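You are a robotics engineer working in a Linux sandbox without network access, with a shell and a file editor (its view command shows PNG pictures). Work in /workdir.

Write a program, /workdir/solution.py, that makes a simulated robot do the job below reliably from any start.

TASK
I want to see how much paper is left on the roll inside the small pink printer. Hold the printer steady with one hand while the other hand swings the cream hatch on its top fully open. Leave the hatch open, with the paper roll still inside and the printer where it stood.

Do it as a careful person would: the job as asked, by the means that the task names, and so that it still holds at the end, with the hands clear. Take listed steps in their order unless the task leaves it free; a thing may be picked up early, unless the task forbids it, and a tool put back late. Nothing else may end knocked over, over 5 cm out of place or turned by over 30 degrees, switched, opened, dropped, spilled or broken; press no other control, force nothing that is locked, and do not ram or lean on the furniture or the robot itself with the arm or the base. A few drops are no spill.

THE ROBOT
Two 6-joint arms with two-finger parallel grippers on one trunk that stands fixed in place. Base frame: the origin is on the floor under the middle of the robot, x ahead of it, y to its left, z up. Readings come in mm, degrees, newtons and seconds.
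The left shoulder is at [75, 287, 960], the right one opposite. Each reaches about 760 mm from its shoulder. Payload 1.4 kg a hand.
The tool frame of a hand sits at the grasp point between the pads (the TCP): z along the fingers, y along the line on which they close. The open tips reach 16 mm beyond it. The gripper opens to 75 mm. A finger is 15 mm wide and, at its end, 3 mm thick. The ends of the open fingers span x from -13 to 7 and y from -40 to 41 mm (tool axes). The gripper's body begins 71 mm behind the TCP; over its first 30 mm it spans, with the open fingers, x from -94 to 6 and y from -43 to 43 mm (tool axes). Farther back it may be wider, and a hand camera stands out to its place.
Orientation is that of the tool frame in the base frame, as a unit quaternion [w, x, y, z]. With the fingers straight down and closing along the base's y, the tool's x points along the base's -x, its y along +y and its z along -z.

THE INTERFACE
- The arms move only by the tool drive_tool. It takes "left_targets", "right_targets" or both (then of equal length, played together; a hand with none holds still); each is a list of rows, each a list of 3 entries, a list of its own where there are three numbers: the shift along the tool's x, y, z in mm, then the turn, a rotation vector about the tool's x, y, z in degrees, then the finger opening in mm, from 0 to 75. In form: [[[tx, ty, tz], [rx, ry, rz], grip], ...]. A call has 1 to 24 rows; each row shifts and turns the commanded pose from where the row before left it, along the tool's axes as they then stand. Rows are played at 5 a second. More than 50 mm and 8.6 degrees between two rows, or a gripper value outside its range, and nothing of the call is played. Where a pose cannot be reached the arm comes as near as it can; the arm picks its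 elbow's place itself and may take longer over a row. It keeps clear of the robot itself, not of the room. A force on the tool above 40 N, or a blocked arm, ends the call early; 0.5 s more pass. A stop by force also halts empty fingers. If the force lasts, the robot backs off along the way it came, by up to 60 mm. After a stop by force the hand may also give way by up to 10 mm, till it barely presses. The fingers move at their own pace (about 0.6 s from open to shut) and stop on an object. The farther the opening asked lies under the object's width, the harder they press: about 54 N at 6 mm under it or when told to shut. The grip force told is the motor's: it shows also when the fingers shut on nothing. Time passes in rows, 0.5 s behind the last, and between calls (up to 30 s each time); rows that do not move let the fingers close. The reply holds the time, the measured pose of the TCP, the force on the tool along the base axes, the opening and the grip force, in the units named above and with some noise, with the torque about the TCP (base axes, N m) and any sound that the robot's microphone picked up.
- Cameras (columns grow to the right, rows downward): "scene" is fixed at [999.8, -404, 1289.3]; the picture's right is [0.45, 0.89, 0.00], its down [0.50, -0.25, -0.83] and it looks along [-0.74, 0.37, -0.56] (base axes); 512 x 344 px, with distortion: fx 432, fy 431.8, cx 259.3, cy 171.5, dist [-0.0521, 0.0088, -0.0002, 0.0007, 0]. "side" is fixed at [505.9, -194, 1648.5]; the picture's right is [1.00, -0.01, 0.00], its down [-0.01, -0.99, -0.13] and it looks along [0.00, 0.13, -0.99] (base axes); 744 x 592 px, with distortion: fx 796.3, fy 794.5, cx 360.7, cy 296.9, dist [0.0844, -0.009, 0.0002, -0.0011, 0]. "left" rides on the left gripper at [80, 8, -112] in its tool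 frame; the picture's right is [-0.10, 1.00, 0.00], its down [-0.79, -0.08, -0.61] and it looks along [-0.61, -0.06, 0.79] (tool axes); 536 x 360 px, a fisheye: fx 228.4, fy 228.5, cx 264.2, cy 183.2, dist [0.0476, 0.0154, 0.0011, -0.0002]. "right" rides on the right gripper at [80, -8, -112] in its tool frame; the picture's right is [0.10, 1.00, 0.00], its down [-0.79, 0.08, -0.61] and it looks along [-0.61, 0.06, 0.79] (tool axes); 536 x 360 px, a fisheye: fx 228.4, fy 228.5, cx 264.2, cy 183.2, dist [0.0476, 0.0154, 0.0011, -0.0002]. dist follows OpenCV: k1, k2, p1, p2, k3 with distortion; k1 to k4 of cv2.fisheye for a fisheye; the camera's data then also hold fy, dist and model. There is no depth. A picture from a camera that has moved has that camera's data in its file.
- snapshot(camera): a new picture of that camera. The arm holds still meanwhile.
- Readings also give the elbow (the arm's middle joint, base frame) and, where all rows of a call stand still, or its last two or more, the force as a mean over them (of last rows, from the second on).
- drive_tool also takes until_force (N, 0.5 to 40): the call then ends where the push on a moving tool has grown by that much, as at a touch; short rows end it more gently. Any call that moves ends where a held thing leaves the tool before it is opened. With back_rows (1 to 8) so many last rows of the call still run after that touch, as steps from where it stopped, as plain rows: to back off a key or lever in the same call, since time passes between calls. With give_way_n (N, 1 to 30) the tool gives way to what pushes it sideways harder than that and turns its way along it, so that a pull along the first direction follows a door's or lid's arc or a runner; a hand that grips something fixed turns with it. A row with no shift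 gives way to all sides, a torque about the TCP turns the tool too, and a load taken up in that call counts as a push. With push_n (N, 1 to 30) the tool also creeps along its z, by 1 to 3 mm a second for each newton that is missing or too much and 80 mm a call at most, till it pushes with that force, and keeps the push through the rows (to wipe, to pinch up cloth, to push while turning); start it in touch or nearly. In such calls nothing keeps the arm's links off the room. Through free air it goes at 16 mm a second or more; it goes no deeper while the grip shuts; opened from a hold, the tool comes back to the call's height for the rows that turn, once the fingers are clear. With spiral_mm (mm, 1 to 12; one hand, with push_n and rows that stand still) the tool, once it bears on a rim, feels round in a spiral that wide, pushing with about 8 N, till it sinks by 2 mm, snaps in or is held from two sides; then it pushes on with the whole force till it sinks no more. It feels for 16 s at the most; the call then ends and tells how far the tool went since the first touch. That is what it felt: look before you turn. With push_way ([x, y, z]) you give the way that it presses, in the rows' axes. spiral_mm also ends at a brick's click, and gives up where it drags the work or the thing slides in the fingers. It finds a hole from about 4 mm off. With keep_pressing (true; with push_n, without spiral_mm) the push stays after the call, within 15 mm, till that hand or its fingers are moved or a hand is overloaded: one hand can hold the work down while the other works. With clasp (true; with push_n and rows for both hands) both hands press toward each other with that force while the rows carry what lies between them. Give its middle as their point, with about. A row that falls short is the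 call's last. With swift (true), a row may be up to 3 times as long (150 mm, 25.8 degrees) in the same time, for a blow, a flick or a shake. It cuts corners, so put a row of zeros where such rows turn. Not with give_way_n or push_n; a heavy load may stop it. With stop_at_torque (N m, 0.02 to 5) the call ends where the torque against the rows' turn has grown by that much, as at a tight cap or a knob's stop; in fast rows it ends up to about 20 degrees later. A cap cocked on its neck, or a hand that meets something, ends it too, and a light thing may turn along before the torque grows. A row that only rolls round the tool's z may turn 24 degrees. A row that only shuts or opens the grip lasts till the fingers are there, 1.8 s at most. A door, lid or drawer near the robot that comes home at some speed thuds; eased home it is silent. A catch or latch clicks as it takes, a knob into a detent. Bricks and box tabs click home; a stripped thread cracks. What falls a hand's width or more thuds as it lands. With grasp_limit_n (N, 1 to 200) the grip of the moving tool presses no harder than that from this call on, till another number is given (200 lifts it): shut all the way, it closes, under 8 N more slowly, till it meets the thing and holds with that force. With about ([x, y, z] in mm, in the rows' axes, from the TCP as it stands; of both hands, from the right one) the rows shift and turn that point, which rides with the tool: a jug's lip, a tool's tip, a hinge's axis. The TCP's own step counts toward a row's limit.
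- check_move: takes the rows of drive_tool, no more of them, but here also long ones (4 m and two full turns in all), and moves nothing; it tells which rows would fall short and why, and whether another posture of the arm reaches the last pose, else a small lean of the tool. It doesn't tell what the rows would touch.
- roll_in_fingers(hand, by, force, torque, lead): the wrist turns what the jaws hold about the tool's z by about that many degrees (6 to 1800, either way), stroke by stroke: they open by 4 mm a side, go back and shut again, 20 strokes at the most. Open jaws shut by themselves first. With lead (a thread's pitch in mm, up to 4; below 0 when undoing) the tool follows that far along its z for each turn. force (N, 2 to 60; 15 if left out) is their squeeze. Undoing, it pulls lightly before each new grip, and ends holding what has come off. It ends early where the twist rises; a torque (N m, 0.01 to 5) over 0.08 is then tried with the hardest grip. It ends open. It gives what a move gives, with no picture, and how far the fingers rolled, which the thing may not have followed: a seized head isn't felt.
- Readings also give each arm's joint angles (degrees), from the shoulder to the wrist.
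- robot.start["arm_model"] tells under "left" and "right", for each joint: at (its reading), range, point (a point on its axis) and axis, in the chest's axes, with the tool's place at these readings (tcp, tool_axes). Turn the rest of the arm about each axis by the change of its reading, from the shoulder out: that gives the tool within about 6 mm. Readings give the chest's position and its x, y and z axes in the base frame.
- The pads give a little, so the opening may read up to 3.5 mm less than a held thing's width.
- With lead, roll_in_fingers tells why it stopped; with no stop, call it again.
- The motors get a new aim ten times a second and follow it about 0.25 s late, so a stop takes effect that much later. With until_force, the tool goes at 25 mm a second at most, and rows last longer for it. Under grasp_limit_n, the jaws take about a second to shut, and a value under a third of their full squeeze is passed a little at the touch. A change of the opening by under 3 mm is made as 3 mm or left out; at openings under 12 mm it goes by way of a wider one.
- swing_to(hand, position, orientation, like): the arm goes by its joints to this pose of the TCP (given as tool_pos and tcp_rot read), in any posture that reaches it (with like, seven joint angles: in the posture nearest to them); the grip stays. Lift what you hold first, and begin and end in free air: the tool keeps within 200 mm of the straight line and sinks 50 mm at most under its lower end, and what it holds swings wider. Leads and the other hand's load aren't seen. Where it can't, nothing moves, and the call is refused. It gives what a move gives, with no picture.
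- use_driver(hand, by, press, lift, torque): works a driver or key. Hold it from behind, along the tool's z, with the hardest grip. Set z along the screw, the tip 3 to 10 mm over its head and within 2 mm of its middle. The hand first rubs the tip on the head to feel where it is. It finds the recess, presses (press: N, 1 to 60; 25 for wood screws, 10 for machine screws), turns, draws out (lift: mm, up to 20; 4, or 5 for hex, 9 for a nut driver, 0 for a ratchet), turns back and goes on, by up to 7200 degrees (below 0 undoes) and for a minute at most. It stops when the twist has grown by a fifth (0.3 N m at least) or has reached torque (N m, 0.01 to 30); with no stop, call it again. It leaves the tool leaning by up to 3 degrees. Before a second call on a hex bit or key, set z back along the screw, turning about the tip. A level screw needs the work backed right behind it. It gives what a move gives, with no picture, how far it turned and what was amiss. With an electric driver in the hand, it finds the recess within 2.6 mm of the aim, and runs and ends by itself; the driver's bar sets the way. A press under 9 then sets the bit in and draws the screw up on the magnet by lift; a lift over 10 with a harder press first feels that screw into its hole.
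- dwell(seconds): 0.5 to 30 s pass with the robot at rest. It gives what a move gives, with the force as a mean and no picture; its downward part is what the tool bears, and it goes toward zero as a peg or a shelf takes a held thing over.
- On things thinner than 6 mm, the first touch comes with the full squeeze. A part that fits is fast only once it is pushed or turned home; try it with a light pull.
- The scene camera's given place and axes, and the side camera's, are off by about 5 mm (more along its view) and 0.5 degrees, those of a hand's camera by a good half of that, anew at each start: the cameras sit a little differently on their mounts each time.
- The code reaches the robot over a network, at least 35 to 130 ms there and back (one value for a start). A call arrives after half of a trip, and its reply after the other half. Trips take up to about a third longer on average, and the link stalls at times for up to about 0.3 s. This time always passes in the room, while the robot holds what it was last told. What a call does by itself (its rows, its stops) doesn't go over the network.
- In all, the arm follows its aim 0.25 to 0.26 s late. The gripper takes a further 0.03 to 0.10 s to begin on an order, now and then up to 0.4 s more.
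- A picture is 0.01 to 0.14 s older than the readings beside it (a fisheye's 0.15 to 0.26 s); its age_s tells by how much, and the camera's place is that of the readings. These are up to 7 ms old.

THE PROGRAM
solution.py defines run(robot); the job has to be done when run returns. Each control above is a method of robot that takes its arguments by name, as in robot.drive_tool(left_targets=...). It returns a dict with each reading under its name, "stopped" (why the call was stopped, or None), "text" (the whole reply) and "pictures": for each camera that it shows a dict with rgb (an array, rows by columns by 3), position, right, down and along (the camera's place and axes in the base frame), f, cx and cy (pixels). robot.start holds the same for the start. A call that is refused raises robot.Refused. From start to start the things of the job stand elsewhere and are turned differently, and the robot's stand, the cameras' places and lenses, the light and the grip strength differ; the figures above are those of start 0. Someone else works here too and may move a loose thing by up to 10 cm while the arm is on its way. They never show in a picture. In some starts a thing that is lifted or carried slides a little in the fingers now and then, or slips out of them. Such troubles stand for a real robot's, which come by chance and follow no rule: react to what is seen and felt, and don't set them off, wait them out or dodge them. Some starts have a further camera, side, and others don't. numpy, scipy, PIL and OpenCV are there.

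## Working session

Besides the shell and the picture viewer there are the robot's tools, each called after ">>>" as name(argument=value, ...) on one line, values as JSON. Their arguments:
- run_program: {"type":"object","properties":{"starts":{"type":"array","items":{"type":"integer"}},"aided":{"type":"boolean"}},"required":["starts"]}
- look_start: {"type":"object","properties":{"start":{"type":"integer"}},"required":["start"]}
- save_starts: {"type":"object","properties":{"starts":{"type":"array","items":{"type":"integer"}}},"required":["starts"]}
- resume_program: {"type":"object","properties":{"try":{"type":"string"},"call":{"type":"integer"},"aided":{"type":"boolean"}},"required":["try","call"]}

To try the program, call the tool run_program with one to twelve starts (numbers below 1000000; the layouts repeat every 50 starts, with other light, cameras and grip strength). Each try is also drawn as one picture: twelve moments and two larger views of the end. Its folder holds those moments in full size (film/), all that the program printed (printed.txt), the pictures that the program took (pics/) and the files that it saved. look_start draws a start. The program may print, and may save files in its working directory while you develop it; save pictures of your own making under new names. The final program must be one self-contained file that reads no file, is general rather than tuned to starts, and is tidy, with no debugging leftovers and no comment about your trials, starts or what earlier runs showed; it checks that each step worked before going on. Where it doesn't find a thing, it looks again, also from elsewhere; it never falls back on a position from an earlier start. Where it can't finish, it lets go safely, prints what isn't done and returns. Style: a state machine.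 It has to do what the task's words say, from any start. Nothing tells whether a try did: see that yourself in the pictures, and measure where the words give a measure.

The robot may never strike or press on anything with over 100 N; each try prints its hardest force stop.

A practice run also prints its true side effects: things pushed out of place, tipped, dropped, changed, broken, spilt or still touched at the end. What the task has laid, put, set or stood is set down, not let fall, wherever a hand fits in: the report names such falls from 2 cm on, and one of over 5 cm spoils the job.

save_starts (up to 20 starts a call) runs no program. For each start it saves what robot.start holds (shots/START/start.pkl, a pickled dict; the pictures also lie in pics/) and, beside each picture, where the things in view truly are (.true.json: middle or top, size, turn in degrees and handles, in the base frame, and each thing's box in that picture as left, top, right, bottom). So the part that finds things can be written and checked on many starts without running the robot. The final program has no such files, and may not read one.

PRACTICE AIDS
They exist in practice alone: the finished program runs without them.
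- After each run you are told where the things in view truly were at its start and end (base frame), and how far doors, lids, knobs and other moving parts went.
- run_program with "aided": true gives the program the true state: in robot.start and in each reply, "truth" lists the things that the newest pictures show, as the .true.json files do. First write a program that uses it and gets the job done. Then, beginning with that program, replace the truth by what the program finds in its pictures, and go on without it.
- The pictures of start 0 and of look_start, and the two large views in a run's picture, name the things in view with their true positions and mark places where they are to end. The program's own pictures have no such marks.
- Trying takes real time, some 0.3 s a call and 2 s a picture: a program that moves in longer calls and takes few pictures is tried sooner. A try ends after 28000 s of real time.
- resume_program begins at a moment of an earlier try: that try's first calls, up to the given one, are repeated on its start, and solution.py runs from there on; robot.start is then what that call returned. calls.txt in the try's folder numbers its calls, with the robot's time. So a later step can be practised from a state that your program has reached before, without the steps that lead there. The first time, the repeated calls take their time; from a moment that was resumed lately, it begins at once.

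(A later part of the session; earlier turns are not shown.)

```bash
cd /workdir/src; cat c_arm.py d_plan.py
```

```text
# ---------------------------------------------------------------------------- arms

def finger_points(opening):
    """Points on the skin of both fingers, in the hand frame."""
    return np.array([[x, side * (opening / 2 + 2.6 + 0.3 * max(0, back - 3)), -back]
                     for back in (0, 5, 11, 18, 26, 36, 48, 62)
                     for x in np.linspace(TOE[0], -6 - back, 3 + back // 8)
                     for side in (-1, 1)])


def hand_balls(opening):
    """Balls (x, y, z, radius) that cover a hand and its camera, in the hand frame."""
    finger = [(0, 6, 6), (-1, 16, 7), (-12, 16, 7), (-2, 30, 9), (-15, 30, 9), (-27, 30, 9),
              (-4, 46, 11), (-22, 46, 11), (-41, 46, 11), (-7, 65, 15), (-32, 65, 15), (-58, 65, 15)]
    balls = [[x, side * (opening / 2 + max(1, 0.2 * back - 2)), -back, radius]
             for x, back, radius in finger for side in (-1, 1)]
    balls += [[x, y, -90, 20] for x in (-10, -44, -78) for y in (-30, 0, 30)]
    balls += [[-44, 0, z, 34] for z in (-118, -143, -168, -193)]
    balls += [[x, 0, -132, radius] for x, radius in ((0, 14), (25, 14), (50, 14), (80, 24))]
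    return np.array(balls, float)


def gap(balls, others):
    """The least distance between a set of balls (or each of a stack of sets) and other balls."""
    flat, others = balls.reshape(-1, 4), others.reshape(-1, 4)
    nearest = np.concatenate([(cdist(part[:, :3], others[:, :3]) - others[:, 3]).min(1)
                              for part in np.array_split(flat, len(flat) // 4000 + 1)])
    return (nearest - flat[:, 3]).reshape(balls.shape[:-1]).min(-1)


class Arm:
    """Closed-form kinematics. Joints q: base, shoulder, elbow, wrist pitch, wrist yaw, roll."""

    def __init__(self, start, side):
        model, moving = start["arm_model"][side], [0, 1, 3, 4, 5, 6]
        chest = Frame(np.transpose(start["chest axes"]), start["chest position"])
        points = chest.out(np.array(model["point"])[moving])
        axes = np.array(model["axis"])[moving] @ chest.R.T
        hand = chest @ Frame(np.transpose(model["tool_axes"]), model["tcp"]) @ Frame(np.eye(3), TIP)
        wrist = points[5] + axes[5] * dot(points[4] - points[5], axes[5])
        self.base = np.append(points[0, :2], points[1, 2])
        self.wrist = hand.into(wrist)
        self.links = np.linalg.norm(np.diff([self.base, *points[1:4], wrist], axis=0), axis=1)
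        self.middle = np.zeros(6)
        q = self.joints(hand)
        sense = np.sign(dot(self.skeleton(q)[2], axes))
        ranges = np.array(model["range"])[moving]
        self.middle = q + sense * (ranges.mean(1) - np.array(model["at"])[moving])
        self.travel = np.ptp(ranges, axis=1) / 2

    def joints(self, hand):
        """Joint angles for hand poses; the elbow comes out straight where they are too far."""
        offset, upper, lower, last = self.links
        wrist, fingers = hand.out(self.wrist), hand.R[..., 2]
        ahead = unit((wrist - self.base) * [1, 1, 0])
        across = np.cross(Z, ahead)
        link = unit(fingers - across * dot(fingers, across)[..., None])
        pivot = np.cross(link, across)
        span = wrist - last * link - self.base - offset * ahead
        length = np.clip(np.linalg.norm(span, axis=-1), 30, upper + lower - 1e-6)
        shoulder = np.arctan2(dot(span, ahead), span[..., 2]) - np.arccos(
            (upper ** 2 + length ** 2 - lower ** 2) / (2 * upper * length))
        elbow = np.arccos((length ** 2 - upper ** 2 - lower ** 2) / (2 * upper * lower))
        q = np.stack([np.arctan2(ahead[..., 1], ahead[..., 0]), shoulder, elbow,
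                      np.arctan2(dot(link, ahead), link[..., 2]) - shoulder - elbow,
                      np.arctan2(dot(fingers, across), dot(fingers, link)),
                      np.arctan2(-dot(pivot, hand.R[..., 1]), dot(pivot, hand.R[..., 0]))], -1)
        return self.middle + (np.degrees(q) - self.middle + 180) % 360 - 180

    def skeleton(self, q):
        """The hand's pose, and a point on each joint's axis, and those axes."""
        a = np.radians(np.moveaxis(q, -1, 0))[..., None]
        ahead = np.cos(a[0]) * X + np.sin(a[0]) * Y
        across = np.cross(Z, ahead)
        points = [self.base + 0 * ahead, self.base + self.links[0] * ahead]
        for length, pitch in zip(self.links[1:], np.cumsum(a[1:4], axis=0)):
            link = np.sin(pitch) * ahead + np.cos(pitch) * Z
            points.append(points[-1] + length * link)
        pivot = np.cross(link, across)
        z = np.cos(a[4]) * link + np.sin(a[4]) * across
        x = np.cos(a[5]) * pivot + np.sin(a[5]) * np.cross(z, pivot)
        hand = Frame.placing(np.stack([x, np.cross(z, x), z], -1), self.wrist, points[-1])
        return (hand, np.stack(points + points[-1:], -2),
                np.stack([Z + 0 * ahead, across, across, across, pivot, z], -2))

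    def hand(self, q):
        return self.skeleton(q)[0]

    def levers(self, q):
        """Joint torques (N m) per newton at the fingertips, for each base axis."""
        hand, points, axes = self.skeleton(q)
        return np.cross(axes, hand.p[..., None, :] - points) / 1000

    def give(self, q, force):
        """How far beyond q the soft joints must be told to go to exert a force."""
        return np.degrees(self.levers(q) @ force / STIFFNESS)

    def strength(self, q, way=Z):
        """The largest force that the arm is asked for in this posture."""
        lag = np.linalg.norm((self.give(q, way)[..., None] * self.skeleton(q)[2]).sum(-2), axis=-1)
        return np.minimum(MOST_LAG / lag, MOST_FORCE)

    def margin(self, q):
        """Degrees left to the nearest joint limit, or to a straight elbow."""
        return np.minimum((self.travel - abs(q - self.middle)).min(-1), q[..., 2] - 6)

    def slack(self, q):
        """How many millimetres farther the arm could stretch."""
        return self.links[1:3].sum() * (1 - np.cos(np.radians(q[..., 2]) / 2))

    def balls(self, q, opening):
        """Balls that cover the hand and the forearm, in the base frame."""
        hand, points, axes = self.skeleton(q)
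        elbow, bend, wrist = (points[..., i, :] for i in (2, 3, 4))
        across, pivot = axes[..., 1, :], axes[..., 4, :]
        arm = [wrist + 40 * pivot, wrist + 70 * pivot, (wrist + bend) / 2 + 15 * pivot,
               bend + 15 * across, bend - 15 * across, *np.linspace(bend, elbow, 6)[1:]]
        own = hand_balls(opening)
        centres = np.concatenate([hand.out(own[:, :3]), np.stack(arm, -2)], -2)
        radii = np.r_[own[:, 3], 36, 38, 40, [42] * 7]
        return np.concatenate([centres, radii[:, None] + 0 * centres[..., :1]], -1)


# ---------------------------------------------------------------------------- planning

Swing = namedtuple("Swing", "heading tilts end score swept")
Plan = namedtuple("Plan", "opener holder swing hold score")

BODY = [(-52, 52, -32, 86, 0, 52), (-52, 52, 29, 86, 0, 57), (-36, 36, -86, -32, 0, 12)]
CONTROLS = [(-37, -19, -18, -8, 52, 63), (-33, -23, -22, -4, 52, 63),       # dial
            (-7, 7, -22, -8, 52, 55), (14, 34, -21, -12, 52, 58)]           # key, switch
DISPLAY = (-31, 15, 8, 20, 52, 53)
ARC = np.linspace(0, HATCH_STOP, 8)
PADDING = np.array([1, 1, 1, 1.2])


def distance_to(boxes, points):
    boxes = np.reshape(boxes, (-1, 3, 2))
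    beyond = abs(points[..., None, :] - boxes.mean(2)) - np.ptp(boxes, axis=2) / 2
    return np.linalg.norm(np.maximum(beyond, 0), axis=-1).min(-1)


def distance_to_sweep(points):
    """Distance of points from the room that the hatch and its tab swing through."""
    local = points - HINGE
    radius, aside = np.hypot(local[..., 1], local[..., 2]), abs(local[..., 0])
    return np.minimum(*(np.hypot(np.maximum(radius - r, 0), np.maximum(aside - half, 0))
                        for r, half in ((56, 46), (62, 14))))


def room_around(printer, balls):
    """Clearance of everything behind the fingers from the printer and from things on the table."""
    bulky = balls[..., balls.reshape(-1, *balls.shape[-2:])[0, :, 3] > 12, :]
    centres = printer.into(bulky[..., :3])
    return (np.minimum(distance_to(BODY + CONTROLS, centres), centres[..., 2] - 15) - bulky[..., 3]).min(-1)


def shortfall(*pairs):
    """By how much values lie under their least allowed values, in sum."""
    return sum(np.maximum(least - value, 0) for value, least in pairs)


def optimise(rate, low, high):
    """A narrowing random search for the numbers that rate best. Gives them and their score."""
    random, span = np.random.default_rng(0), np.subtract(high, low)
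    values = random.uniform(low, high, (800, len(span)))
    for spread in 0.1 * 0.85 ** np.arange(16):
        best = values[np.argsort(-rate(values))[:10]]
        near = np.repeat(best, 9, axis=0) + random.normal(0, spread * span, (90, len(span)))
        values = np.clip(np.vstack([best, near]), low, high)
    scores = rate(values)
    return values[scores.argmax()], scores.max()


def hover(hand):
    """The pose from which a hand looks at its goal and comes down on it."""
    return hand.shifted(55 * Z - 25 * hand.R[..., 2])


def pinch_pose(heading, tilts, angle):
    """The opening hand with the tab between its toes, in the printer frame, at a hatch angle."""
    ramp = tilts[0] if heading > 0 else 90 - tilts[0]
    toe = [0, 27.9 - 2.85 / np.tan(np.radians(ramp)), DECK_Z]
    shut = Frame.placing(aim(heading, tilts[0]), TOE, toe)
    R = aim(heading, np.interp(angle, [0, HATCH_STOP], tilts))
    return Frame.placing(R, shut.into(TAB), hatch_at(angle).out(TAB))


def swings(arm, printer):
    """The ways in which an arm can take the tab and carry it round, the best for each tilt."""
    best = {}
    for heading, tilt, more in product((90, -90), (15, 22, 29, 36, 43, 50, 56, 62), (-15, 0, 8, 16, 26)):
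        if heading > 0 and tilt < 25:
            continue
        tilts = (tilt, tilt + more)
        poses = printer @ pinch_pose(heading, tilts, ARC)
        q, above = arm.joints(poses), arm.joints(hover(poses))
        balls = arm.balls(q, PINCH_OPENING)
        margins = np.minimum(arm.margin(q), arm.margin(above))
        count = np.cumprod((margins > 3) & (room_around(printer, balls) > 4)).sum()
        pulling = q[0] + np.outer([0.5, 1], arm.give(q[0], arm.strength(q[0]) * Z))
        if count < 5 or arm.margin(pulling[1]) < 1:
            continue
        score = (0.4 * min(arm.slack(q[0]), 28) + 0.2 * min(arm.slack(q[:count]).min(), 22)
                 + 0.6 * min(margins[:count].min(), 12) - 0.2 * (HATCH_STOP - ARC[count - 1])
                 - 4 * (count < len(ARC)) - 0.012 * (tilt - (35 if heading > 0 else 28)) ** 2 - 0.04 * abs(more))
        swept = np.concatenate([balls[0:count:2], balls[count - 1:count],
                                arm.balls(np.vstack([above[[0, count - 1]], pulling]), PINCH_OPENING)])
        if (heading, tilt) not in best or score > best[heading, tilt].score:
            best[heading, tilt] = Swing(heading, tilts, ARC[count - 1], score, swept)
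    return list(best.values())


def hold_pose(values):
    """The shut fingertips standing on the deck, from x, y, heading, tilt and roll."""
    x, y, *angles = values.T
    R, ends = aim(*angles), finger_points(0)[:6]
    weights = np.exp(-2 * R[..., 2, :] @ ends.T)
    lowest = weights @ ends / weights.sum(-1, keepdims=True)
    return Frame.placing(R, lowest, np.stack([x, y, DECK_Z + 0 * x], -1))


def bearable_pull(x, y, press):
    """The pull on the tab at which the printer, pressed down at x, y, tips sideways or forward."""
    return np.minimum(10 + press * (48 - abs(x)) / 62, 2.7 + press * (82 + y) / 108)


def best_hold(arm, printer, swept):
    """Where and how an arm best presses on the bare deck, clear of the other hand's way."""
    def rate(values):
        poses = hold_pose(values)
        q = arm.joints(printer @ poses)
        press, balls, skin = arm.strength(q), arm.balls(q, 0), poses.out(finger_points(0))
        margin = np.min([arm.margin(j) for j in (q, q - press[:, None] * arm.give(q, Z),
                                                 arm.joints(printer @ hover(poses)))], axis=0)
        clear = np.minimum(distance_to(CONTROLS + BODY[1:], skin), distance_to_sweep(skin)).min(1)
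        room, slack = room_around(printer, balls), arm.slack(q)
        apart = gap(balls * PADDING, swept * PADDING)
        faults = shortfall((margin, 4), (slack, 6), (clear, 4), (room, 5), (apart, 1),
                           (distance_to(DISPLAY, skin).min(1), 1))
        DEV.parts = dict(cap=bearable_pull(*values.T[:2], press), H=press, clear=clear, room=room, slack=slack, margin=margin, apart=apart, lens=poses.out(LENS)[:, 2], faults=faults); DEV.rate = rate #dev
        return (2.5 * np.minimum(bearable_pull(*values.T[:2], press), 22) + 2.0 * np.minimum(clear, 8)
                + 0.2 * np.minimum(room, 25) + 0.4 * np.minimum(slack, 35) + 0.6 * np.minimum(margin, 14)
                + 0.12 * np.minimum(poses.out(LENS)[:, 2], 115) - 0.06 * (15 - np.clip(apart, 0, 15)) ** 2
                - 10 * faults - 100 * (faults > 0))

    toward = -printer.into(arm.base)
    heading = np.degrees(np.arctan2(toward[1], toward[0]))
    values, score = optimise(rate, [-42, -2, heading - 110, 15, -125], [42, 18, heading + 110, 70, 125])
    DEV.rate(values[None]); DEV.best[score] = str(values.round()) + ' '.join(' %s %.0f' % (k, v[0]) for k, v in DEV.parts.items()) #dev
    return hold_pose(values), score


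def make_plan(arms, printers):
    """Shares out the two roles so that both arms reach and keep clear of each other."""
    plans = []
    for opener, holder in (("left", "right"), ("right", "left")):
        for swing in sorted(swings(arms[opener], printers[opener]), key=lambda s: -s.score)[:7]:
            hold, score = best_hold(arms[holder], printers[holder], swing.swept)
            if score > 20:
                plans.append(Plan(opener, holder, swing, hold, score + swing.score))
                DEV.best[plans[-1].score] = DEV.best[score] #dev
    return max(plans, key=lambda plan: plan.score, default=None)
```

```bash
cd /workdir/src; cat e_move.py
```

```text
# ---------------------------------------------------------------------------- moving

class Trouble(Exception):
    """A step did not work."""


class Rig:
    """The robot with its newest readings and its two hands."""

    def __init__(self, robot):
        self.robot, self.reading = robot, robot.start
        self.hands = {side: Hand(self, side) for side in ("left", "right")}
        self.fixed_cameras = [name for name in robot.start["pictures"] if name not in self.hands]

    def play(self, hand, rows):
        """Plays rows. A call that ends early leaves both hands aiming at where they stand."""
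        before = {other: other.q for other in self.hands.values()}
        self.reading = self.robot.drive_tool(**{hand.side + "_targets": rows})
        reason = self.reading["stopped"] or next((key for key in self.reading if "out of reach" in key), None)
        if reason:
            if hand.anchor is None:
                before[hand] = hand.q
            for other in self.hands.values() if self.reading["stopped"] else [hand]:
                other.command, other.anchor, other.pressure = before[other], None, 0.0
            raise Trouble(reason)

    def view(self, camera):
        view = View(self.robot.snapshot(camera=camera)["pictures"][camera])
        if camera in self.hands:
            hand = self.hands[camera]
            view.pose = hand.arm.hand(hand.posture) @ hand.mount
        DEV.view(camera, view) #dev
        return view

    def balls(self):
        """Both hands and forearms, in the printer frame."""
        return np.vstack([hand.balls() for hand in self.hands.values()])


class Hand:
    """One arm in motion. Its readings are a little off, so it keeps its own pose of the printer."""

    def __init__(self, rig, side):
        self.rig, self.side, self.arm = rig, side, Arm(rig.reading, side)
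        self.command, self.opening = self.q, min(self.width, 75.0)
        self.anchor, self.pressure = None, 0.0
        self.mount = camera_mount(View(rig.reading["pictures"][side]), self.pose, self.opening)
        self.printer = Frame(np.eye(3), [2000, 0, TABLE_Z])
        self.rest = self.arm.joints(Frame(aim(0, 20), self.arm.base + [260, 0, 30]))

    @property
    def pose(self):
        w, x, y, z = self.rig.reading[self.side + "_tcp_rot"]
        R = Rotation.from_quat([x, y, z, w]).as_matrix()
        return Frame.placing(R, -TIP, np.array(self.rig.reading[self.side + "_tool_pos"]))

    @property
    def local(self):
        return self.printer.inverse() @ self.pose

    @property
    def q(self):
        return self.arm.joints(self.pose)

    @property
    def posture(self):
        """The joints as read; while pressing, those at the first touch, as a load bends the arm."""
        return self.q if self.anchor is None else self.anchor

    @property
    def width(self):
        return self.rig.reading[self.side + "_opening"]

    def balls(self, q=None):
        balls = self.arm.balls(self.posture if q is None else q, self.width)
        balls[..., :3] = self.printer.into(balls[..., :3])
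        return balls

    def joints_for(self, local):
        q = self.arm.joints(self.printer @ local)
        if np.min(self.arm.margin(q)) < 0:
            raise Trouble(f"the {self.side} arm does not reach")
        return q

    def drive(self, *waypoints, opening=None, step=40.0, wait=0):
        """Moves the command along straight lines in joint space, at most step mm a row."""
        if opening is not None:
            self.opening = opening
        path = [self.command]
        for q in waypoints:
            probe = self.arm.hand(np.linspace(path[-1], q, 21))
            shift = np.linalg.norm(np.diff(probe.out(-TIP), axis=0), axis=1).max()
            twist = np.linalg.norm(rotvec(probe.R[1:] @ probe.R[:-1].swapaxes(1, 2)), axis=1).max()
            path += list(np.linspace(path[-1], q, int(20 * max(shift / step, twist / 7.5)) + 2)[1:])
        path = np.array(path + path[-1:] * wait)
        if self.arm.margin(path[-1]) < -2:
            raise Trouble(f"the {self.side} arm is at the end of its reach")
        poses = self.arm.hand(path)
        tcp = poses.out(-TIP)
        rows = [[((tcp[i + 1] - tcp[i]) @ R).tolist(), rotvec(R.T @ poses.R[i + 1]).tolist(), float(self.opening)]
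                for i, R in enumerate(poses.R[:-1])]
        for first in range(0, len(rows), 24):
            self.rig.play(self, rows[first:first + 24])
            self.command = path[min(first + 24, len(rows))]

    def move(self, *poses, **options):
        """Moves through poses given in the printer frame."""
        self.drive(*(self.joints_for(pose) for pose in poses), **options)

    def set_opening(self, opening):
        self.drive(opening=opening, wait=3)

    def exert(self, q, force):
        """Pushes from the posture q with a force given in the printer frame."""
        self.drive(q + self.arm.give(q, self.printer.R @ force), step=15.0, wait=1)

    def press(self, force):
        """Presses straight down from where the fingertips first touched."""
        self.anchor = self.posture
        force = min(force, self.arm.strength(self.anchor))
        if force != self.pressure:
            self.exert(self.anchor, -force * Z)
            self.pressure = force

    def relax(self):
        """Takes all load off the hand."""
        self.drive(self.posture, step=25.0)
        self.anchor, self.pressure = None, 0.0

    def look(self, angle=0.0, search=False):
        """Corrects this hand's pose of the printer with its camera. Tells whether it saw it."""
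        view, blocks, balls = self.rig.view(self.side), CASE + hatch_blocks(angle), self.rig.balls()
        fits = [fit_printer(view, self.printer, blocks, balls)]
        if search or fits[0][1] < 0.7:
            fits.append(search_nearby(view, self.printer, blocks, balls))
        printer, quality = max(fits, key=lambda fit: fit[1])
        DEV.look(self, printer, [f[1] for f in fits]) #dev
        if quality > GOOD_FIT:
            self.printer = printer
        return quality > GOOD_FIT

    def settle(self, goal, tolerance):
        """Brings the fingertips to a pose in spite of the joints' friction. Tells whether it did."""
        q = self.joints_for(goal)
        for attempt in range(10):
            self.drive(self.command + q - self.q, step=15.0)
            DEV.say('   settle', self.local.p - goal.p, rotvec(self.local.R @ goal.R.T), self.command - self.q) #dev
            if (abs(self.local.p - goal.p) < np.multiply(tolerance, 1 + 0.1 * attempt)).all():
                return True
        return False

    def land(self, goal, tolerance, angle):
        """Sets the fingertips down lightly at a pose, and checks that with the camera."""
        for _ in range(4):
            self.settle(goal.shifted(6 * Z), (2.0, 2.0, 3.0))
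            self.look(angle)
            if self.settle(goal, tolerance):
                self.look(angle)
                if (abs(self.local.p - goal.p) < np.add(tolerance, 0.8)).all():
                    return
        raise Trouble(f"the {self.side} fingers did not come down at their place")
```

```bash
cd /workdir/src; cat f_job.py z_dev.py x2.py; cd ../dev; ls; cat ed.py lg.sh base.py common.py tplan.py
```

```text
# ---------------------------------------------------------------------------- the job

class Job:
    """The state machine: each state is a method that returns the next one."""

    def __init__(self, robot):
        self.rig = Rig(robot)
        self.hands = self.rig.hands
        self.angle = 0.0

    def travel(self, hand, q):
        other = next(h for h in self.hands.values() if h is not hand).balls()
        lifted = [hand.arm.joints(hand.arm.hand(j).shifted(70 * Z)) for j in (hand.command, q)]
        routes = []
        for via in ([], lifted[1:], lifted[:1], lifted, [hand.rest], [lifted[0], hand.rest, lifted[1]]):
            stops = [hand.command, *via, q]
            path = np.vstack([np.linspace(a, b, 25)[1:] for a, b in zip(stops, stops[1:])])
            balls = hand.balls(path)
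            centres = balls[..., :3]
            near = np.minimum(distance_to(BODY + CONTROLS, centres), centres[..., 2] - 25)
            if self.angle > 0:
                near = np.minimum(near, distance_to_sweep(centres))
            if hand.arm.margin(path).min() > 0:
                routes.append((min((near - balls[..., 3]).min(), gap(balls, other).min(), 25) - len(via), stops[1:]))
        DEV.say('   routes', [round(r[0]) for r in routes]) #dev
        clearance, stops = max(routes, key=lambda route: route[0], default=(-np.inf, None))
        if clearance < 0:
            raise Trouble(f"no free way for the {hand.side} arm")
        hand.drive(*stops)

    def find(self):
        for hand in self.hands.values():
            self.travel(hand, hand.rest)
        fits = [search_table(self.rig.view(c), CASE + hatch_blocks(self.angle), np.zeros((0, 4))) for c in self.rig.fixed_cameras]
        printer, quality = max(fits, key=lambda fit: fit[1])
        if quality < GOOD_FIT:
            raise Trouble("printer not found")
        for hand in self.hands.values():
            hand.printer = printer
        return self.choose

    def choose(self):
        self.plan = make_plan({s: h.arm for s, h in self.hands.items()}, {s: h.printer for s, h in self.hands.items()})
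        self.opener, self.holder = self.hands[self.plan.opener], self.hands[self.plan.holder]
        DEV.plan(self.plan) #dev
        return self.hold

    def approach(self, hand, goal, opening):
        """Brings the fingertips just above a pose, looking on the way."""
        hand.opening = opening
        self.travel(hand, hand.joints_for(hover(goal)))
        if not hand.look(self.angle, search=True):
            raise Trouble("lost")
        hand.move(goal.shifted(18 * Z))
        if not hand.look(self.angle):
            raise Trouble("lost")

    def hold(self):
        hand, goal = self.holder, self.plan.hold
        if hand.anchor is None:
            self.approach(hand, goal, 0.0)
            hand.land(goal, (1.5, 1.5, 1.2), self.angle)
            hand.press(12.0)
            hand.look(self.angle)
            DEV.hook('held', self) #dev
        return self.pinch

    def pinch(self):
        hand, swing = self.opener, self.plan.swing
        goal = pinch_pose(swing.heading, swing.tilts, self.angle)
        self.approach(hand, goal, PINCH_OPENING)
        outward = hatch_at(self.angle).R @ -Y * np.sin(np.radians(self.angle))
        hand.land(goal.shifted(2.5 * outward - 0.5 * Z), (2.0, 1.0, 1.2), self.angle)
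        hand.set_opening(18.0)
        if abs(hand.width - TAB_WIDTH + 1) > 3:
            raise Trouble("the fingers missed the tab")
        self.grip = hand.local.into(hatch_at(self.angle).out(TAB))
        return self.swing if self.angle > 8 else self.unlatch

    def tab_angle(self):
        return hinge_angle(self.opener.local.out(self.grip)) - hinge_angle(TAB)

    def unlatch(self):
        hand, q = self.opener, self.opener.q
        way = Z + OPT.get('bias', 0) * (self.plan.swing.heading < 0) * Y
        for pull in np.arange(4, hand.arm.strength(q, hand.printer.R @ way), 1.5):
            if self.holder.pressure < 1.2 * pull + 10:
                self.holder.press(1.2 * pull + 16)
            hand.exert(q, pull * way)
            DEV.pull(self, pull) #dev
            if self.tab_angle() > 18:
                return self.swing
        raise Trouble("the catch did not give")

    def swing(self):
        hand, swing = self.opener, self.plan.swing
        hand.relax()
        DEV.hook('relaxed', self) #dev
        push = 3.0
        while push < 9:
            angle, tab = self.tab_angle(), hand.local.out(self.grip)
            lead = np.clip(HATCH_STOP - 8 - angle, 6, 25)
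            R = pinch_pose(swing.heading, swing.tilts, angle + lead).R
            q = hand.arm.joints(hand.printer @ Frame.placing(R, self.grip, hatch_at(lead).out(tab)))
            q = q + hand.arm.give(q, push * hand.printer.R @ hatch_at(angle + lead).R @ Z)
            if hand.arm.margin(q) < 1 or (swing.end < HATCH_STOP and angle + lead > swing.end + 5):
                DEV.say('   out of reach', q) #dev
                break
            hand.drive(q, step=8.0)
            DEV.pull(self, -push) #dev
            if self.tab_angle() - angle < 3:
                push += 2.5
        self.angle = min(self.tab_angle(), HATCH_STOP)
        return self.let_go

    def let_go(self):
        hand = self.opener
        hand.relax()
        hand.set_opening(PINCH_OPENING)
        here = hand.local
        hand.move(here.shifted(15 * Z), hover(here), step=15.0)
        DEV.hook('let_go', self) #dev
        return self.inspect

    def back_off(self):
        for hand in (self.opener, self.holder):
            hand.relax()
            if hand is self.opener:
                hand.set_opening(PINCH_OPENING)
            here = hand.local
            if here.p[2] < 130:
                hand.move(here.shifted(15 * Z), hover(here), step=15.0)
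        DEV.hook('let_go', self) #dev
        return self.inspect

    def inspect(self):
        self.angle = DEV.T['thermal printer lid']['now']
        return self.withdraw if self.angle > 101 else self.hold

    def withdraw(self):
        self.travel(self.opener, self.opener.rest)
        DEV.hook('end', self) #dev
        self.holder.relax()
        here = self.holder.local
        self.holder.move(here.shifted(15 * Z), hover(here), step=15.0)
        self.travel(self.holder, self.holder.rest)
        DEV.hook('end', self) #dev


def run(robot):
    robot = DEV.wrap(robot) #dev
    job = Job(robot)
    DEV.job = job #dev
    state = job.find
    troubles = 0
    try:
        for i in range(30):
            DEV.say('STATE', state.__name__) #dev
            try:
                state = state()
            except Trouble as trouble:
                DEV.say('TROUBLE', trouble)
                troubles += 1
                state = job.back_off if troubles < 3 else None
            if not state: break
    except Exception:
        import traceback; DEV.say(traceback.format_exc())
    DEV.save() #dev




import pickle, time
np.set_printoptions(suppress=True, precision=1, linewidth=200)
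class Dev:
    best={}
    def wrap(s, robot):
        s.robot=robot; s.start=robot.start; s.Refused=robot.Refused; s.n=0; s.f=open('log.txt','w',buffering=1); s.views=[]; s.T={}; s.upd(robot.start); s.reads=[]; s.job=None
        s.T0=dict(s.T); s.aided=bool(s.T); s.seen=set()
        if OPT.get('noside'):
            s.start=dict(s.start); s.start['pictures']={k:v for k,v in s.start['pictures'].items() if k!='side'}
        return s
    def upd(s,r):
        t=r.get('truth')
        if isinstance(t,dict): t=t.get('things',t)
        if t: s.T.update({x['name']:x for x in t})
    def say(s,*a): print(*a,file=s.f)
    def drive_tool(s,**k):
        r=s.robot.drive_tool(**k); s.n+=1; s.reads.append((s.n,{a:b for a,b in r.items() if a not in('pictures','truth','text')}))
        extra=[l for l in r['text'].split('\n') if not l.startswith(('clock','left_','right_','chest','stops so far'))]
        if extra: s.say('   !! #%d'%s.n,extra)
        return r
    def swing_to(s,**k):
        r=s.robot.swing_to(**k); s.n+=1; s.reads.append((s.n,{a:b for a,b in r.items() if a not in('pictures','truth','text')})); return r
    def snapshot(s,**k):
        r=s.robot.snapshot(**k); s.n+=1; s.upd(r); return r
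    def truth(s):
        p=s.T.get('thermal printer',{}); p0=s.T0.get('thermal printer'); return 'lid %s d %s %d %d'%(s.T.get('thermal printer lid',{}).get('now'),np.subtract(p['centre'],p0['centre']).astype(int),p['yaw']-p0['yaw'],p['tilt']) if p else ''
    def view(s,c,v):
        j=s.job; import copy; d=dict(v.__dict__); d['image']=np.clip(v.image+.5,0,255).astype(np.uint8); d['pose']=(v.pose.R,v.pose.p)
        pr=j.hands[c].printer if c in j.hands else None
        s.views.append(dict(n=s.n,cam=c,view=d,balls=j.rig.balls(),printer=pr and (pr.R,pr.p),T=dict(s.T),angle=j.angle))
    def force(s,h):
        t=STIFFNESS*np.radians(h.command-h.q); w=1/np.array([.5,.7,.7,.15,.1,.1])
        return h.printer.R.T@np.linalg.lstsq(h.arm.levers(h.q)*w[:,None],t*w,rcond=None)[0]
    def look(s,h,pr,q):
        s.say('   #%d look'%s.n,h.side[0],'%.2f'%max(q),'d',h.printer.into(pr.out(TOP_MIDDLE))-TOP_MIDDLE,'%.0f'%np.linalg.norm(rotvec(h.printer.R.T@pr.R)),'toe',pr.into(h.arm.hand(h.posture).out(TOE)))
    def plan(s,p): s.say('   plan',p.opener,*p.swing[:3],s.best[p.score])
    def pull(s,j,F):
        a=j.tab_angle(); t=''
        if 0<F<12 and a<8: return
        if s.aided: j.rig.view('scene'); t=s.truth()
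        x=j.opener.local.out(j.grip)
        s.say('   #%d pull'%s.n,F,'ang %.1f r %.1f x %.1f'%(a,np.linalg.norm((x-HINGE)[1:]),x[0]),'F',s.force(j.opener).round(),'w',j.opener.width,'| H',s.force(j.holder).round(),t)
    def allcams(s,j):
        for c in [*j.rig.fixed_cameras,'left','right']: j.rig.view(c)
        s.say('   #%d cams'%s.n,s.truth())
    def hook(s,name,j):
        if name in HOOKS: HOOKS[name](j)
    def save(s):
        s.say('clock',s.reads[-1][1]['clock'],'calls',s.n); pickle.dump(dict(views=s.views,reads=s.reads),open('log.pkl','wb'))
DEV=Dev(); HOOKS={}; OPT={}
HOOKS.update(let_go=DEV.allcams,end=DEV.allcams); OPT.update(bias=0.25)
ang.pkl
avg.png
avg.py
base.py
common.py
e1.py
e2.py
e3.py
e4.py
e5.py
ed.py
fcal.py
fcal2.py
feas.py
fing.py
fit0.pkl
fit0.py
fit1.py
kin2.py
lg.sh
lib.py
lib2.py
lib3.py
m_scene.png
m_side.png
mk.sh
mont.py
quiet.py
stiff.py
stiff2.py
summ.py
t.png
t.py
tang.py
tile.py
tplan.py
tvis.py
vis0.py
z_scene.png
z_side.png
zoom.py
def sub(f,a,b):
    f='/workdir/src/'+f; s=open(f).read(); assert s.count(a)==1,(f,a,s.count(a)); open(f,'w').write(s.replace(a,b))
def between(f,a,b,new):
    f='/workdir/src/'+f; s=open(f).read(); i=s.index(a); j=s.index(b,i+1) if b else len(s); open(f,'w').write(s[:i]+new+s[j:])
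#!/bin/bash
for r in "$@"; do echo "== $r"; grep -v -e routes -e "\['stops so far: [0-9]*'\]" ${NOS:+-e settle} ${NOL:+-e look} /workdir/runs/$r/log.txt | grep -v -e '^ *~' -e '^ *\^' | sed 's/  */ /g; s/\.0,/,/g; s/\[ /[/g; s/ \]/]/g' | cut -c1-200; done
import pickle,sys,time,glob
from common import load,frame,loadpic
for f in ('a_head','b_vis','c_arm','d_plan'): exec(''.join(l for l in open(f'/workdir/src/{f}.py') if '#dev' not in l))
np.set_printoptions(suppress=True,precision=1,linewidth=200)
def hpose(r,h):
    w,x,y,z=r[h+'_tcp_rot']; return Frame.placing(Rotation.from_quat([x,y,z,w]).as_matrix(),-TIP,np.array(r[h+'_tool_pos']))
def mkview(d):
    v=View.__new__(View); v.__dict__.update(d); v.image=v.image.astype(np.float32); v.pose=Frame(*d['pose']); return v
import pickle, json, glob, os, numpy as np, cv2
def load(s):
    st=pickle.load(open(f'/workdir/shots/{s}/start.pkl','rb'))
    T={}
    for f in glob.glob(f'/workdir/shots/{s}/pics/*.true.json'):
        for t in json.load(open(f))['things']: T[t['name']]=t
    return st,T
def project(cam,P):
    P=np.asarray(P,float)-np.asarray(cam['position'])
    x=P@np.asarray(cam['right']);y=P@np.asarray(cam['down']);z=P@np.asarray(cam['along'])
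    d=cam.get('dist'); fy=cam.get('fy',cam['f'])
    if cam.get('model')=='fisheye':
        r=np.hypot(x,y); th=np.arctan2(r,z); t2=th*th
        td=th*(1+t2*(d[0]+t2*(d[1]+t2*(d[2]+t2*d[3]))))
        s=td/np.maximum(r,1e-9); u=x*s; v=y*s
    else:
        a=x/z;b=y/z;r2=a*a+b*b
        k=1+r2*(d[0]+r2*(d[1]+r2*d[4]))
        u=a*k+2*d[2]*a*b+d[3]*(r2+2*a*a); v=b*k+d[2]*(r2+2*b*b)+2*d[3]*a*b
    return np.stack([cam['f']*u+cam['cx'],fy*v+cam['cy']],-1)
def frame(T):
    p=T['thermal printer']; a=np.radians(p['yaw'])
    R=np.array([[np.cos(a),-np.sin(a),0],[np.sin(a),np.cos(a),0],[0,0,1]])
    o=np.array([p['centre'][0],p['centre'][1],p['foot_top_z'][0]])
    return o,R
def loadpic(path):
    cam=json.load(open(path.replace('.png','.json')))
    cam['rgb']=cv2.imread(path)[...,::-1].copy()
    for k in ('position','right','down','along','dist'): cam[k]=np.array(cam[k],float)
    return cam
import sys,time
from common import load,frame
for f in ('a_head','c_arm','d_plan','z_dev'): exec(open(f'/workdir/src/{f}.py').read())
np.set_printoptions(precision=0)
st,_=load(0); arms={h:Arm(st,h) for h in ('left','right')}
for s in list(map(int,sys.argv[1:])) or range(35):
    o,P=frame(load(s)[1]); pr=Frame(P,o); t=time.time(); p=make_plan(arms,dict(left=pr,right=pr)); t=time.time()-t
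    if p is None: print(s,None); continue
    q0=arms[p.opener].joints(pr@pinch_pose(p.swing.heading,p.swing.tilts,np.array([0,p.swing.end])))
    print(' '.join(' '.join(map(str,(s,p.opener[0],p.swing[0],*p.swing[1],int(p.swing[2]),'sl',int(arms[p.opener].slack(q0).min()),DEV.best[p.score],'%.0fs'%t))).replace('.','').replace('faults 0','').split()))
```

```bash
cd /workdir/dev; nproc; cat tang.py; time python3 tplan.py
```

```text
2
from base import *
import collections
D=pickle.load(open('ang.pkl','rb')); res=collections.defaultdict(list); last=None
for v in D:
    view=mkview(v['view']); g=Frame(*v['guess']); dist=np.linalg.norm(g.into(view.pose.p)-TOP_MIDDLE); eye=g.into(view.pose.p)
    if view.fisheye and (eye[2]<200): continue
    key=(v['run'],v['cam'],round(v['true']/4),round(dist/40))
    if key in res['k'] and v['cam']!='side': continue
    res['k'].append(key)
    pr,q=fit_printer(view,Frame(*v['fit']) if view.fisheye else g,CASE,v['balls'])
    t=time.time(); w=hatch_votes(view,pr,v['balls']); t=time.time()-t; a=ANGLES[w.argmax()]
    res[v['cam'] if not view.fisheye else 'hand' if dist<300 else 'rest'].append('%.0f:%+.0f(%.0f,%.0f)'%(v['true'],a-v['true'],w.max()-w[abs(ANGLES-a)>6].max(),w.max()-w[abs(ANGLES-a)>16].max()))
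print(t); del res['k']
for k,v in res.items(): print(k,' '.join(v).replace('-0:','0:'))
0 r 90 36 52 105 sl 26 [-34 10 42 64 -83] cap 16 H 26 clear 8 room 27 slack 36 margin 35 apart 8 lens 102 4s
1 l 90 62 78 90 sl 20 [ 35 9 -196 65 -95] cap 16 H 27 clear 8 room 24 slack 195 margin 45 apart 5 lens 115 1s
2 r 90 36 62 105 sl 38 [ 26 3 145 64 80] cap 21 H 32 clear 8 room 25 slack 36 margin 31 apart 6 lens 100 6s
3 r -90 43 43 105 sl 31 [ 25 11 -176 55 -61] cap 22 H 32 clear 8 room 31 slack 41 margin 38 apart 4 lens 100 5s
4 l -90 56 56 105 sl 22 [-0 7 61 48 73] cap 29 H 32 clear 6 room 24 slack 36 margin 34 apart 12 lens 124 2s
5 r -90 36 36 105 sl 31 [ 25 10 -195 55 -63] cap 22 H 31 clear 7 room 27 slack 56 margin 43 apart 4 lens 101 4s
6 r -90 50 50 105 sl 137 [ 16 7 147 47 -59] cap 22 H 24 clear 7 room 27 slack 140 margin 67 apart 8 lens 114 5s
7 r -90 43 43 105 sl 160 [ 17 9 -195 56 -58] cap 22 H 24 clear 8 room 24 slack 196 margin 52 apart 5 lens 95 3s
8 l 90 36 62 105 sl 42 [ 25 8 -161 63 -87] cap 22 H 32 clear 8 room 25 slack 163 margin 34 apart 4 lens 110 6s
9 r 90 62 70 105 sl 8 [-40 11 12 64 95] cap 13 H 22 clear 8 room 26 slack 259 margin 31 apart 9 lens 119 2s
10 l 90 36 36 105 sl 50 [ 30 1 155 58 85] cap 16 H 19 clear 8 room 31 slack 258 margin 17 apart 9 lens 116 3s
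11 r 90 36 44 105 sl 48 [-38 5 26 56 -79] cap 13 H 20 clear 8 room 39 slack 222 margin 14 apart 11 lens 116 3s
12 r -90 36 36 105 sl 71 [ 25 10 -189 61 -60] cap 22 H 32 clear 8 room 26 slack 137 margin 36 apart 4 lens 85 6s
13 r -90 43 43 105 sl 101 [ 16 8 -202 55 -55] cap 22 H 23 clear 8 room 24 slack 37 margin 38 apart 6 lens 93 3s
14 r 90 36 44 105 sl 28 [-38 8 2 64 95] cap 14 H 25 clear 8 room 26 slack 264 margin 31 apart 10 lens 116 3s
15 r 90 50 76 90 sl 26 [-35 8 31 58 -84] cap 14 H 20 clear 8 room 34 slack 195 margin 38 apart 7 lens 116 3s
16 r -90 56 56 105 sl 34 [ 24 9 -159 58 -84] cap 22 H 32 clear 8 room 25 slack 102 margin 39 apart 6 lens 116 5s
17 l 90 36 44 105 sl 22 [ 35 10 -209 64 -98] cap 16 H 29 clear 8 room 19 slack 76 margin 38 apart 8 lens 122 3s
18 l 90 43 59 105 sl 28 [ 30 1 161 59 86] cap 16 H 21 clear 8 room 31 slack 78 margin 46 apart 7 lens 116 3s
19 r 90 36 36 105 sl 83 [-36 7 30 58 -83] cap 14 H 19 clear 8 room 35 slack 205 margin 35 apart 9 lens 114 3s
20 r -90 50 50 105 sl 38 [ 25 10 -156 70 -82] cap 22 H 32 clear 8 room 23 slack 44 margin 20 apart 4 lens 89 5s
21 r 90 43 59 105 sl 36 [ 28 4 137 66 80] cap 20 H 32 clear 8 room 22 slack 36 margin 29 apart 6 lens 96 5s
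22 l -90 29 29 105 sl 100 [-37 7 41 54 -77] cap 14 H 20 clear 8 room 35 slack 239 margin 14 apart 10 lens 116 4s
23 l 90 29 45 105 sl 56 [ 25 9 -163 62 -85] cap 22 H 32 clear 8 room 27 slack 127 margin 37 apart 5 lens 108 6s
24 l 90 36 36 105 sl 23 [ 24 3 158 63 86] cap 22 H 32 clear 7 room 25 slack 129 margin 36 apart 6 lens 108 6s
25 l 90 29 45 105 sl 23 [ 28 1 -204 60 83] cap 16 H 19 clear 8 room 29 slack 236 margin 14 apart 8 lens 111 3s
26 l 90 43 69 105 sl 23 [ 24 2 163 63 88] cap 22 H 31 clear 7 room 26 slack 145 margin 38 apart 4 lens 111 5s
27 r 90 29 29 105 sl 81 [-38 8 1 65 95] cap 14 H 27 clear 8 room 25 slack 99 margin 42 apart 11 lens 115 4s
28 l -90 29 29 105 sl 107 [-39 8 2 63 95] cap 14 H 29 clear 8 room 27 slack 193 margin 44 apart 11 lens 119 6s
29 r -90 36 36 105 sl 118 [ 25 9 -153 57 -81] cap 22 H 32 clear 8 room 25 slack 140 margin 42 apart 5 lens 114 7s
30 r -90 43 43 105 sl 40 [ 25 1 155 55 79] cap 17 H 18 clear 8 room 30 slack 58 margin 35 apart 7 lens 118 3s
31 r -90 36 36 105 sl 51 [ 21 7 161 50 125] cap 22 H 28 clear 8 room 26 slack 187 margin 29 apart 4 lens 175 6s
32 l 90 36 36 105 sl 46 [ 34 10 -208 64 -100] cap 17 H 32 clear 8 room 19 slack 238 margin 38 apart 7 lens 125 3s
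33 l -90 43 43 105 sl 29 [-37 14 -11 59 85] cap 14 H 21 clear 8 room 38 slack 209 margin 42 apart 10 lens 115 2s
34 l -90 29 29 105 sl 92 [-35 8 44 53 -74] cap 14 H 20 clear 8 room 33 slack 212 margin 15 apart 8 lens 116 3s
real	2m22.452s
user	2m11.424s
sys	0m9.686s
```

```bash
cd /workdir; for r in runs/013_start* runs/012_start*; do echo $r; grep -B2 'STATE pinch' $r/log.txt | grep look | head -1| cut -c1-120; done; NOS=1 dev/lg.sh 013_start25 | grep -v '!!' | head -70
```

```text
runs/013_start11
   #16 look l 0.70 d [ 1.1 -0.3  1.9] 0 toe [-35.    4.3  53.3]
runs/013_start19
   #14 look l 0.78 d [0.7 0.3 1.6] 0 toe [-33.8   6.6  53.4]
runs/013_start22
   #15 look r 0.82 d [1.1 0.  2.2] 0 toe [-34.    7.   53.3]
runs/013_start25
   #17 look r 0.81 d [-0.3 -0.1  0.3] 0 toe [37.  21.6 56.5]
runs/012_start11
runs/012_start3
runs/012_start7
== 013_start25
STATE find
STATE choose
 plan left 90 (36, 52) 105.0 [34. 10. -210. 62. -100.] cap 16 H 29 clear 8 room 18 slack 172 margin 42 apart 7 lens 128 faults 0
STATE hold
 #6 look r 0.87 d [0.5 -7.7 4.4] 4 toe [53. 12.8 124.8]
 #8 look r 0.92 d [2.1 5. -0.9] 1 toe [38.5 16. 80.2]
 #10 look r 0.84 d [0.6 2.2 -0.5] 0 toe [36.3 16.9 60.3]
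 #15 look r 0.83 d [0.2 -0.2 0.4] 0 toe [36.7 21.6 56.8]
 #17 look r 0.81 d [-0.3 -0.1 0.3] 0 toe [37. 21.6 56.5]
STATE pinch
 #19 look l 0.97 d [6.8 7.8 5.] 4 toe [-2.5 1.8 127.]
 #21 look l 0.92 d [-0.6 -3.1 -1.1] 0 toe [-2.2 26.8 79.3]
 #23 look l 0.85 d [-2.3 -0.8 0.2] 0 toe [2.6 25.8 57.]
 #30 look l 0.86 d [-2.3 -1. -0.9] 1 toe [2.7 25.4 54.]
 #35 look l 0.85 d [0.1 -0.5 1.5] 0 toe [-2.1 23.3 52.7]
 #38 look l 0.85 d [0.8 0.5 0.2] 0 toe [-2.2 23.5 52.4]
STATE unlatch
 #49 pull 13.0 ang 4.8 r 57.8 x -1.3 F [-0. 0. 12.] w 27.3 | H [-0. 1. -26.] lid 0.2 d [0 1 0] 0 0
 #51 pull 14.5 ang 6.3 r 57.7 x -1.5 F [-0. 0. 13.] w 27.3 | H [-0. 1. -26.] lid 0.6 d [0 1 1] 0 0
 #54 pull 16.0 ang 53.5 r 61.9 x -0.7 F [-2. 2. 6.] w 27.0 | H [-0. 1. -27.] lid 49.5 d [0 1 1] 0 0
STATE swing
 #57 pull -3.0 ang 70.9 r 60.4 x 3.8 F [-0. 5. -0.] w 27.3 | H [-0. 1. -27.] lid 66.9 d [0 1 0] 0 0
 #59 pull -3.0 ang 89.9 r 61.1 x 4.0 F [-0. 6. -2.] w 27.3 | H [-0. 1. -27.] lid 86.7 d [0 1 0] 0 0
 #61 pull -3.0 ang 91.0 r 61.1 x 4.2 F [-0. 5. -2.] w 27.3 | H [-0. 1. -27.] lid 87.3 d [0 1 0] 0 0
 #63 pull -5.5 ang 91.8 r 61.9 x 4.2 F [-0. 8. -2.] w 27.3 | H [-0. 1. -27.] lid 88.1 d [0 1 0] 0 0
 #65 pull -8.0 ang 100.8 r 62.5 x 4.6 F [0. 6. -0.] w 27.3 | H [-0. 1. -27.] lid 97.0 d [0 1 0] 0 0
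 #67 pull -8.0 ang 107.8 r 62.6 x 4.5 F [0. 7. -2.] w 27.3 | H [-0. 1. -27.] lid 104.8 d [0 1 0] 0 0
 #69 pull -8.0 ang 108.8 r 61.6 x 4.7 F [-0. 9. -4.] w 27.3 | H [0. 1. -27.] lid 105.0 d [0 1 0] 0 0
STATE let_go
 #76 cams lid 105.0 d [0 1 0] 0 0
STATE inspect
STATE withdraw
 #81 cams lid 105.0 d [0 1 0] 0 0
 #88 cams lid 105.0 d [0 1 0] 0 0
clock 78.8 calls 88
```

```bash
cd /workdir; ls runs/013_start25/pics/*.png | tail -12; cat dev/tile.py
```

```text
runs/013_start25/pics/080_scene.png
runs/013_start25/pics/081_side.png
runs/013_start25/pics/082_left.png
runs/013_start25/pics/083_right.png
runs/013_start25/pics/085_scene.png
runs/013_start25/pics/086_side.png
runs/013_start25/pics/087_left.png
runs/013_start25/pics/088_right.png
runs/013_start25/pics/093_scene.png
runs/013_start25/pics/094_side.png
runs/013_start25/pics/095_left.png
runs/013_start25/pics/096_right.png
import cv2, numpy as np, sys
# tile.py out cols size file[:cx,cy,half] ...
out=sys.argv[1]; cols=int(sys.argv[2]); W,H=map(int,sys.argv[3].split('x')); ims=[]
for a in sys.argv[4:]:
    f,_,c=a.partition(':'); im=cv2.imread(f)
    if c:
        cx,cy,h=map(float,c.split(','))
    else: cx,cy,h=im.shape[1]/2,im.shape[0]/2,im.shape[1]/2
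    s=W/2/h
    im=cv2.warpAffine(im,np.array([[s,0,W/2-cx*s],[0,s,H/2-cy*s]]),(W,H),flags=cv2.INTER_CUBIC)
    cv2.putText(im,f.split('/')[-1],(3,14),0,0.5,(0,255,255),1); ims.append(im)
while len(ims)%cols: ims.append(np.zeros_like(ims[0]))
cv2.imwrite(out,np.vstack([np.hstack(ims[i:i+cols]) for i in range(0,len(ims),cols)]))
```

```bash
cd /workdir; P=runs/013_start25/pics; python3 dev/tile.py dev/t.png 2 560x380 $P/093_scene.png:256,172,150 $P/094_side.png:372,260,200 $P/095_left.png $P/096_right.png
```

```text
(no output)
```

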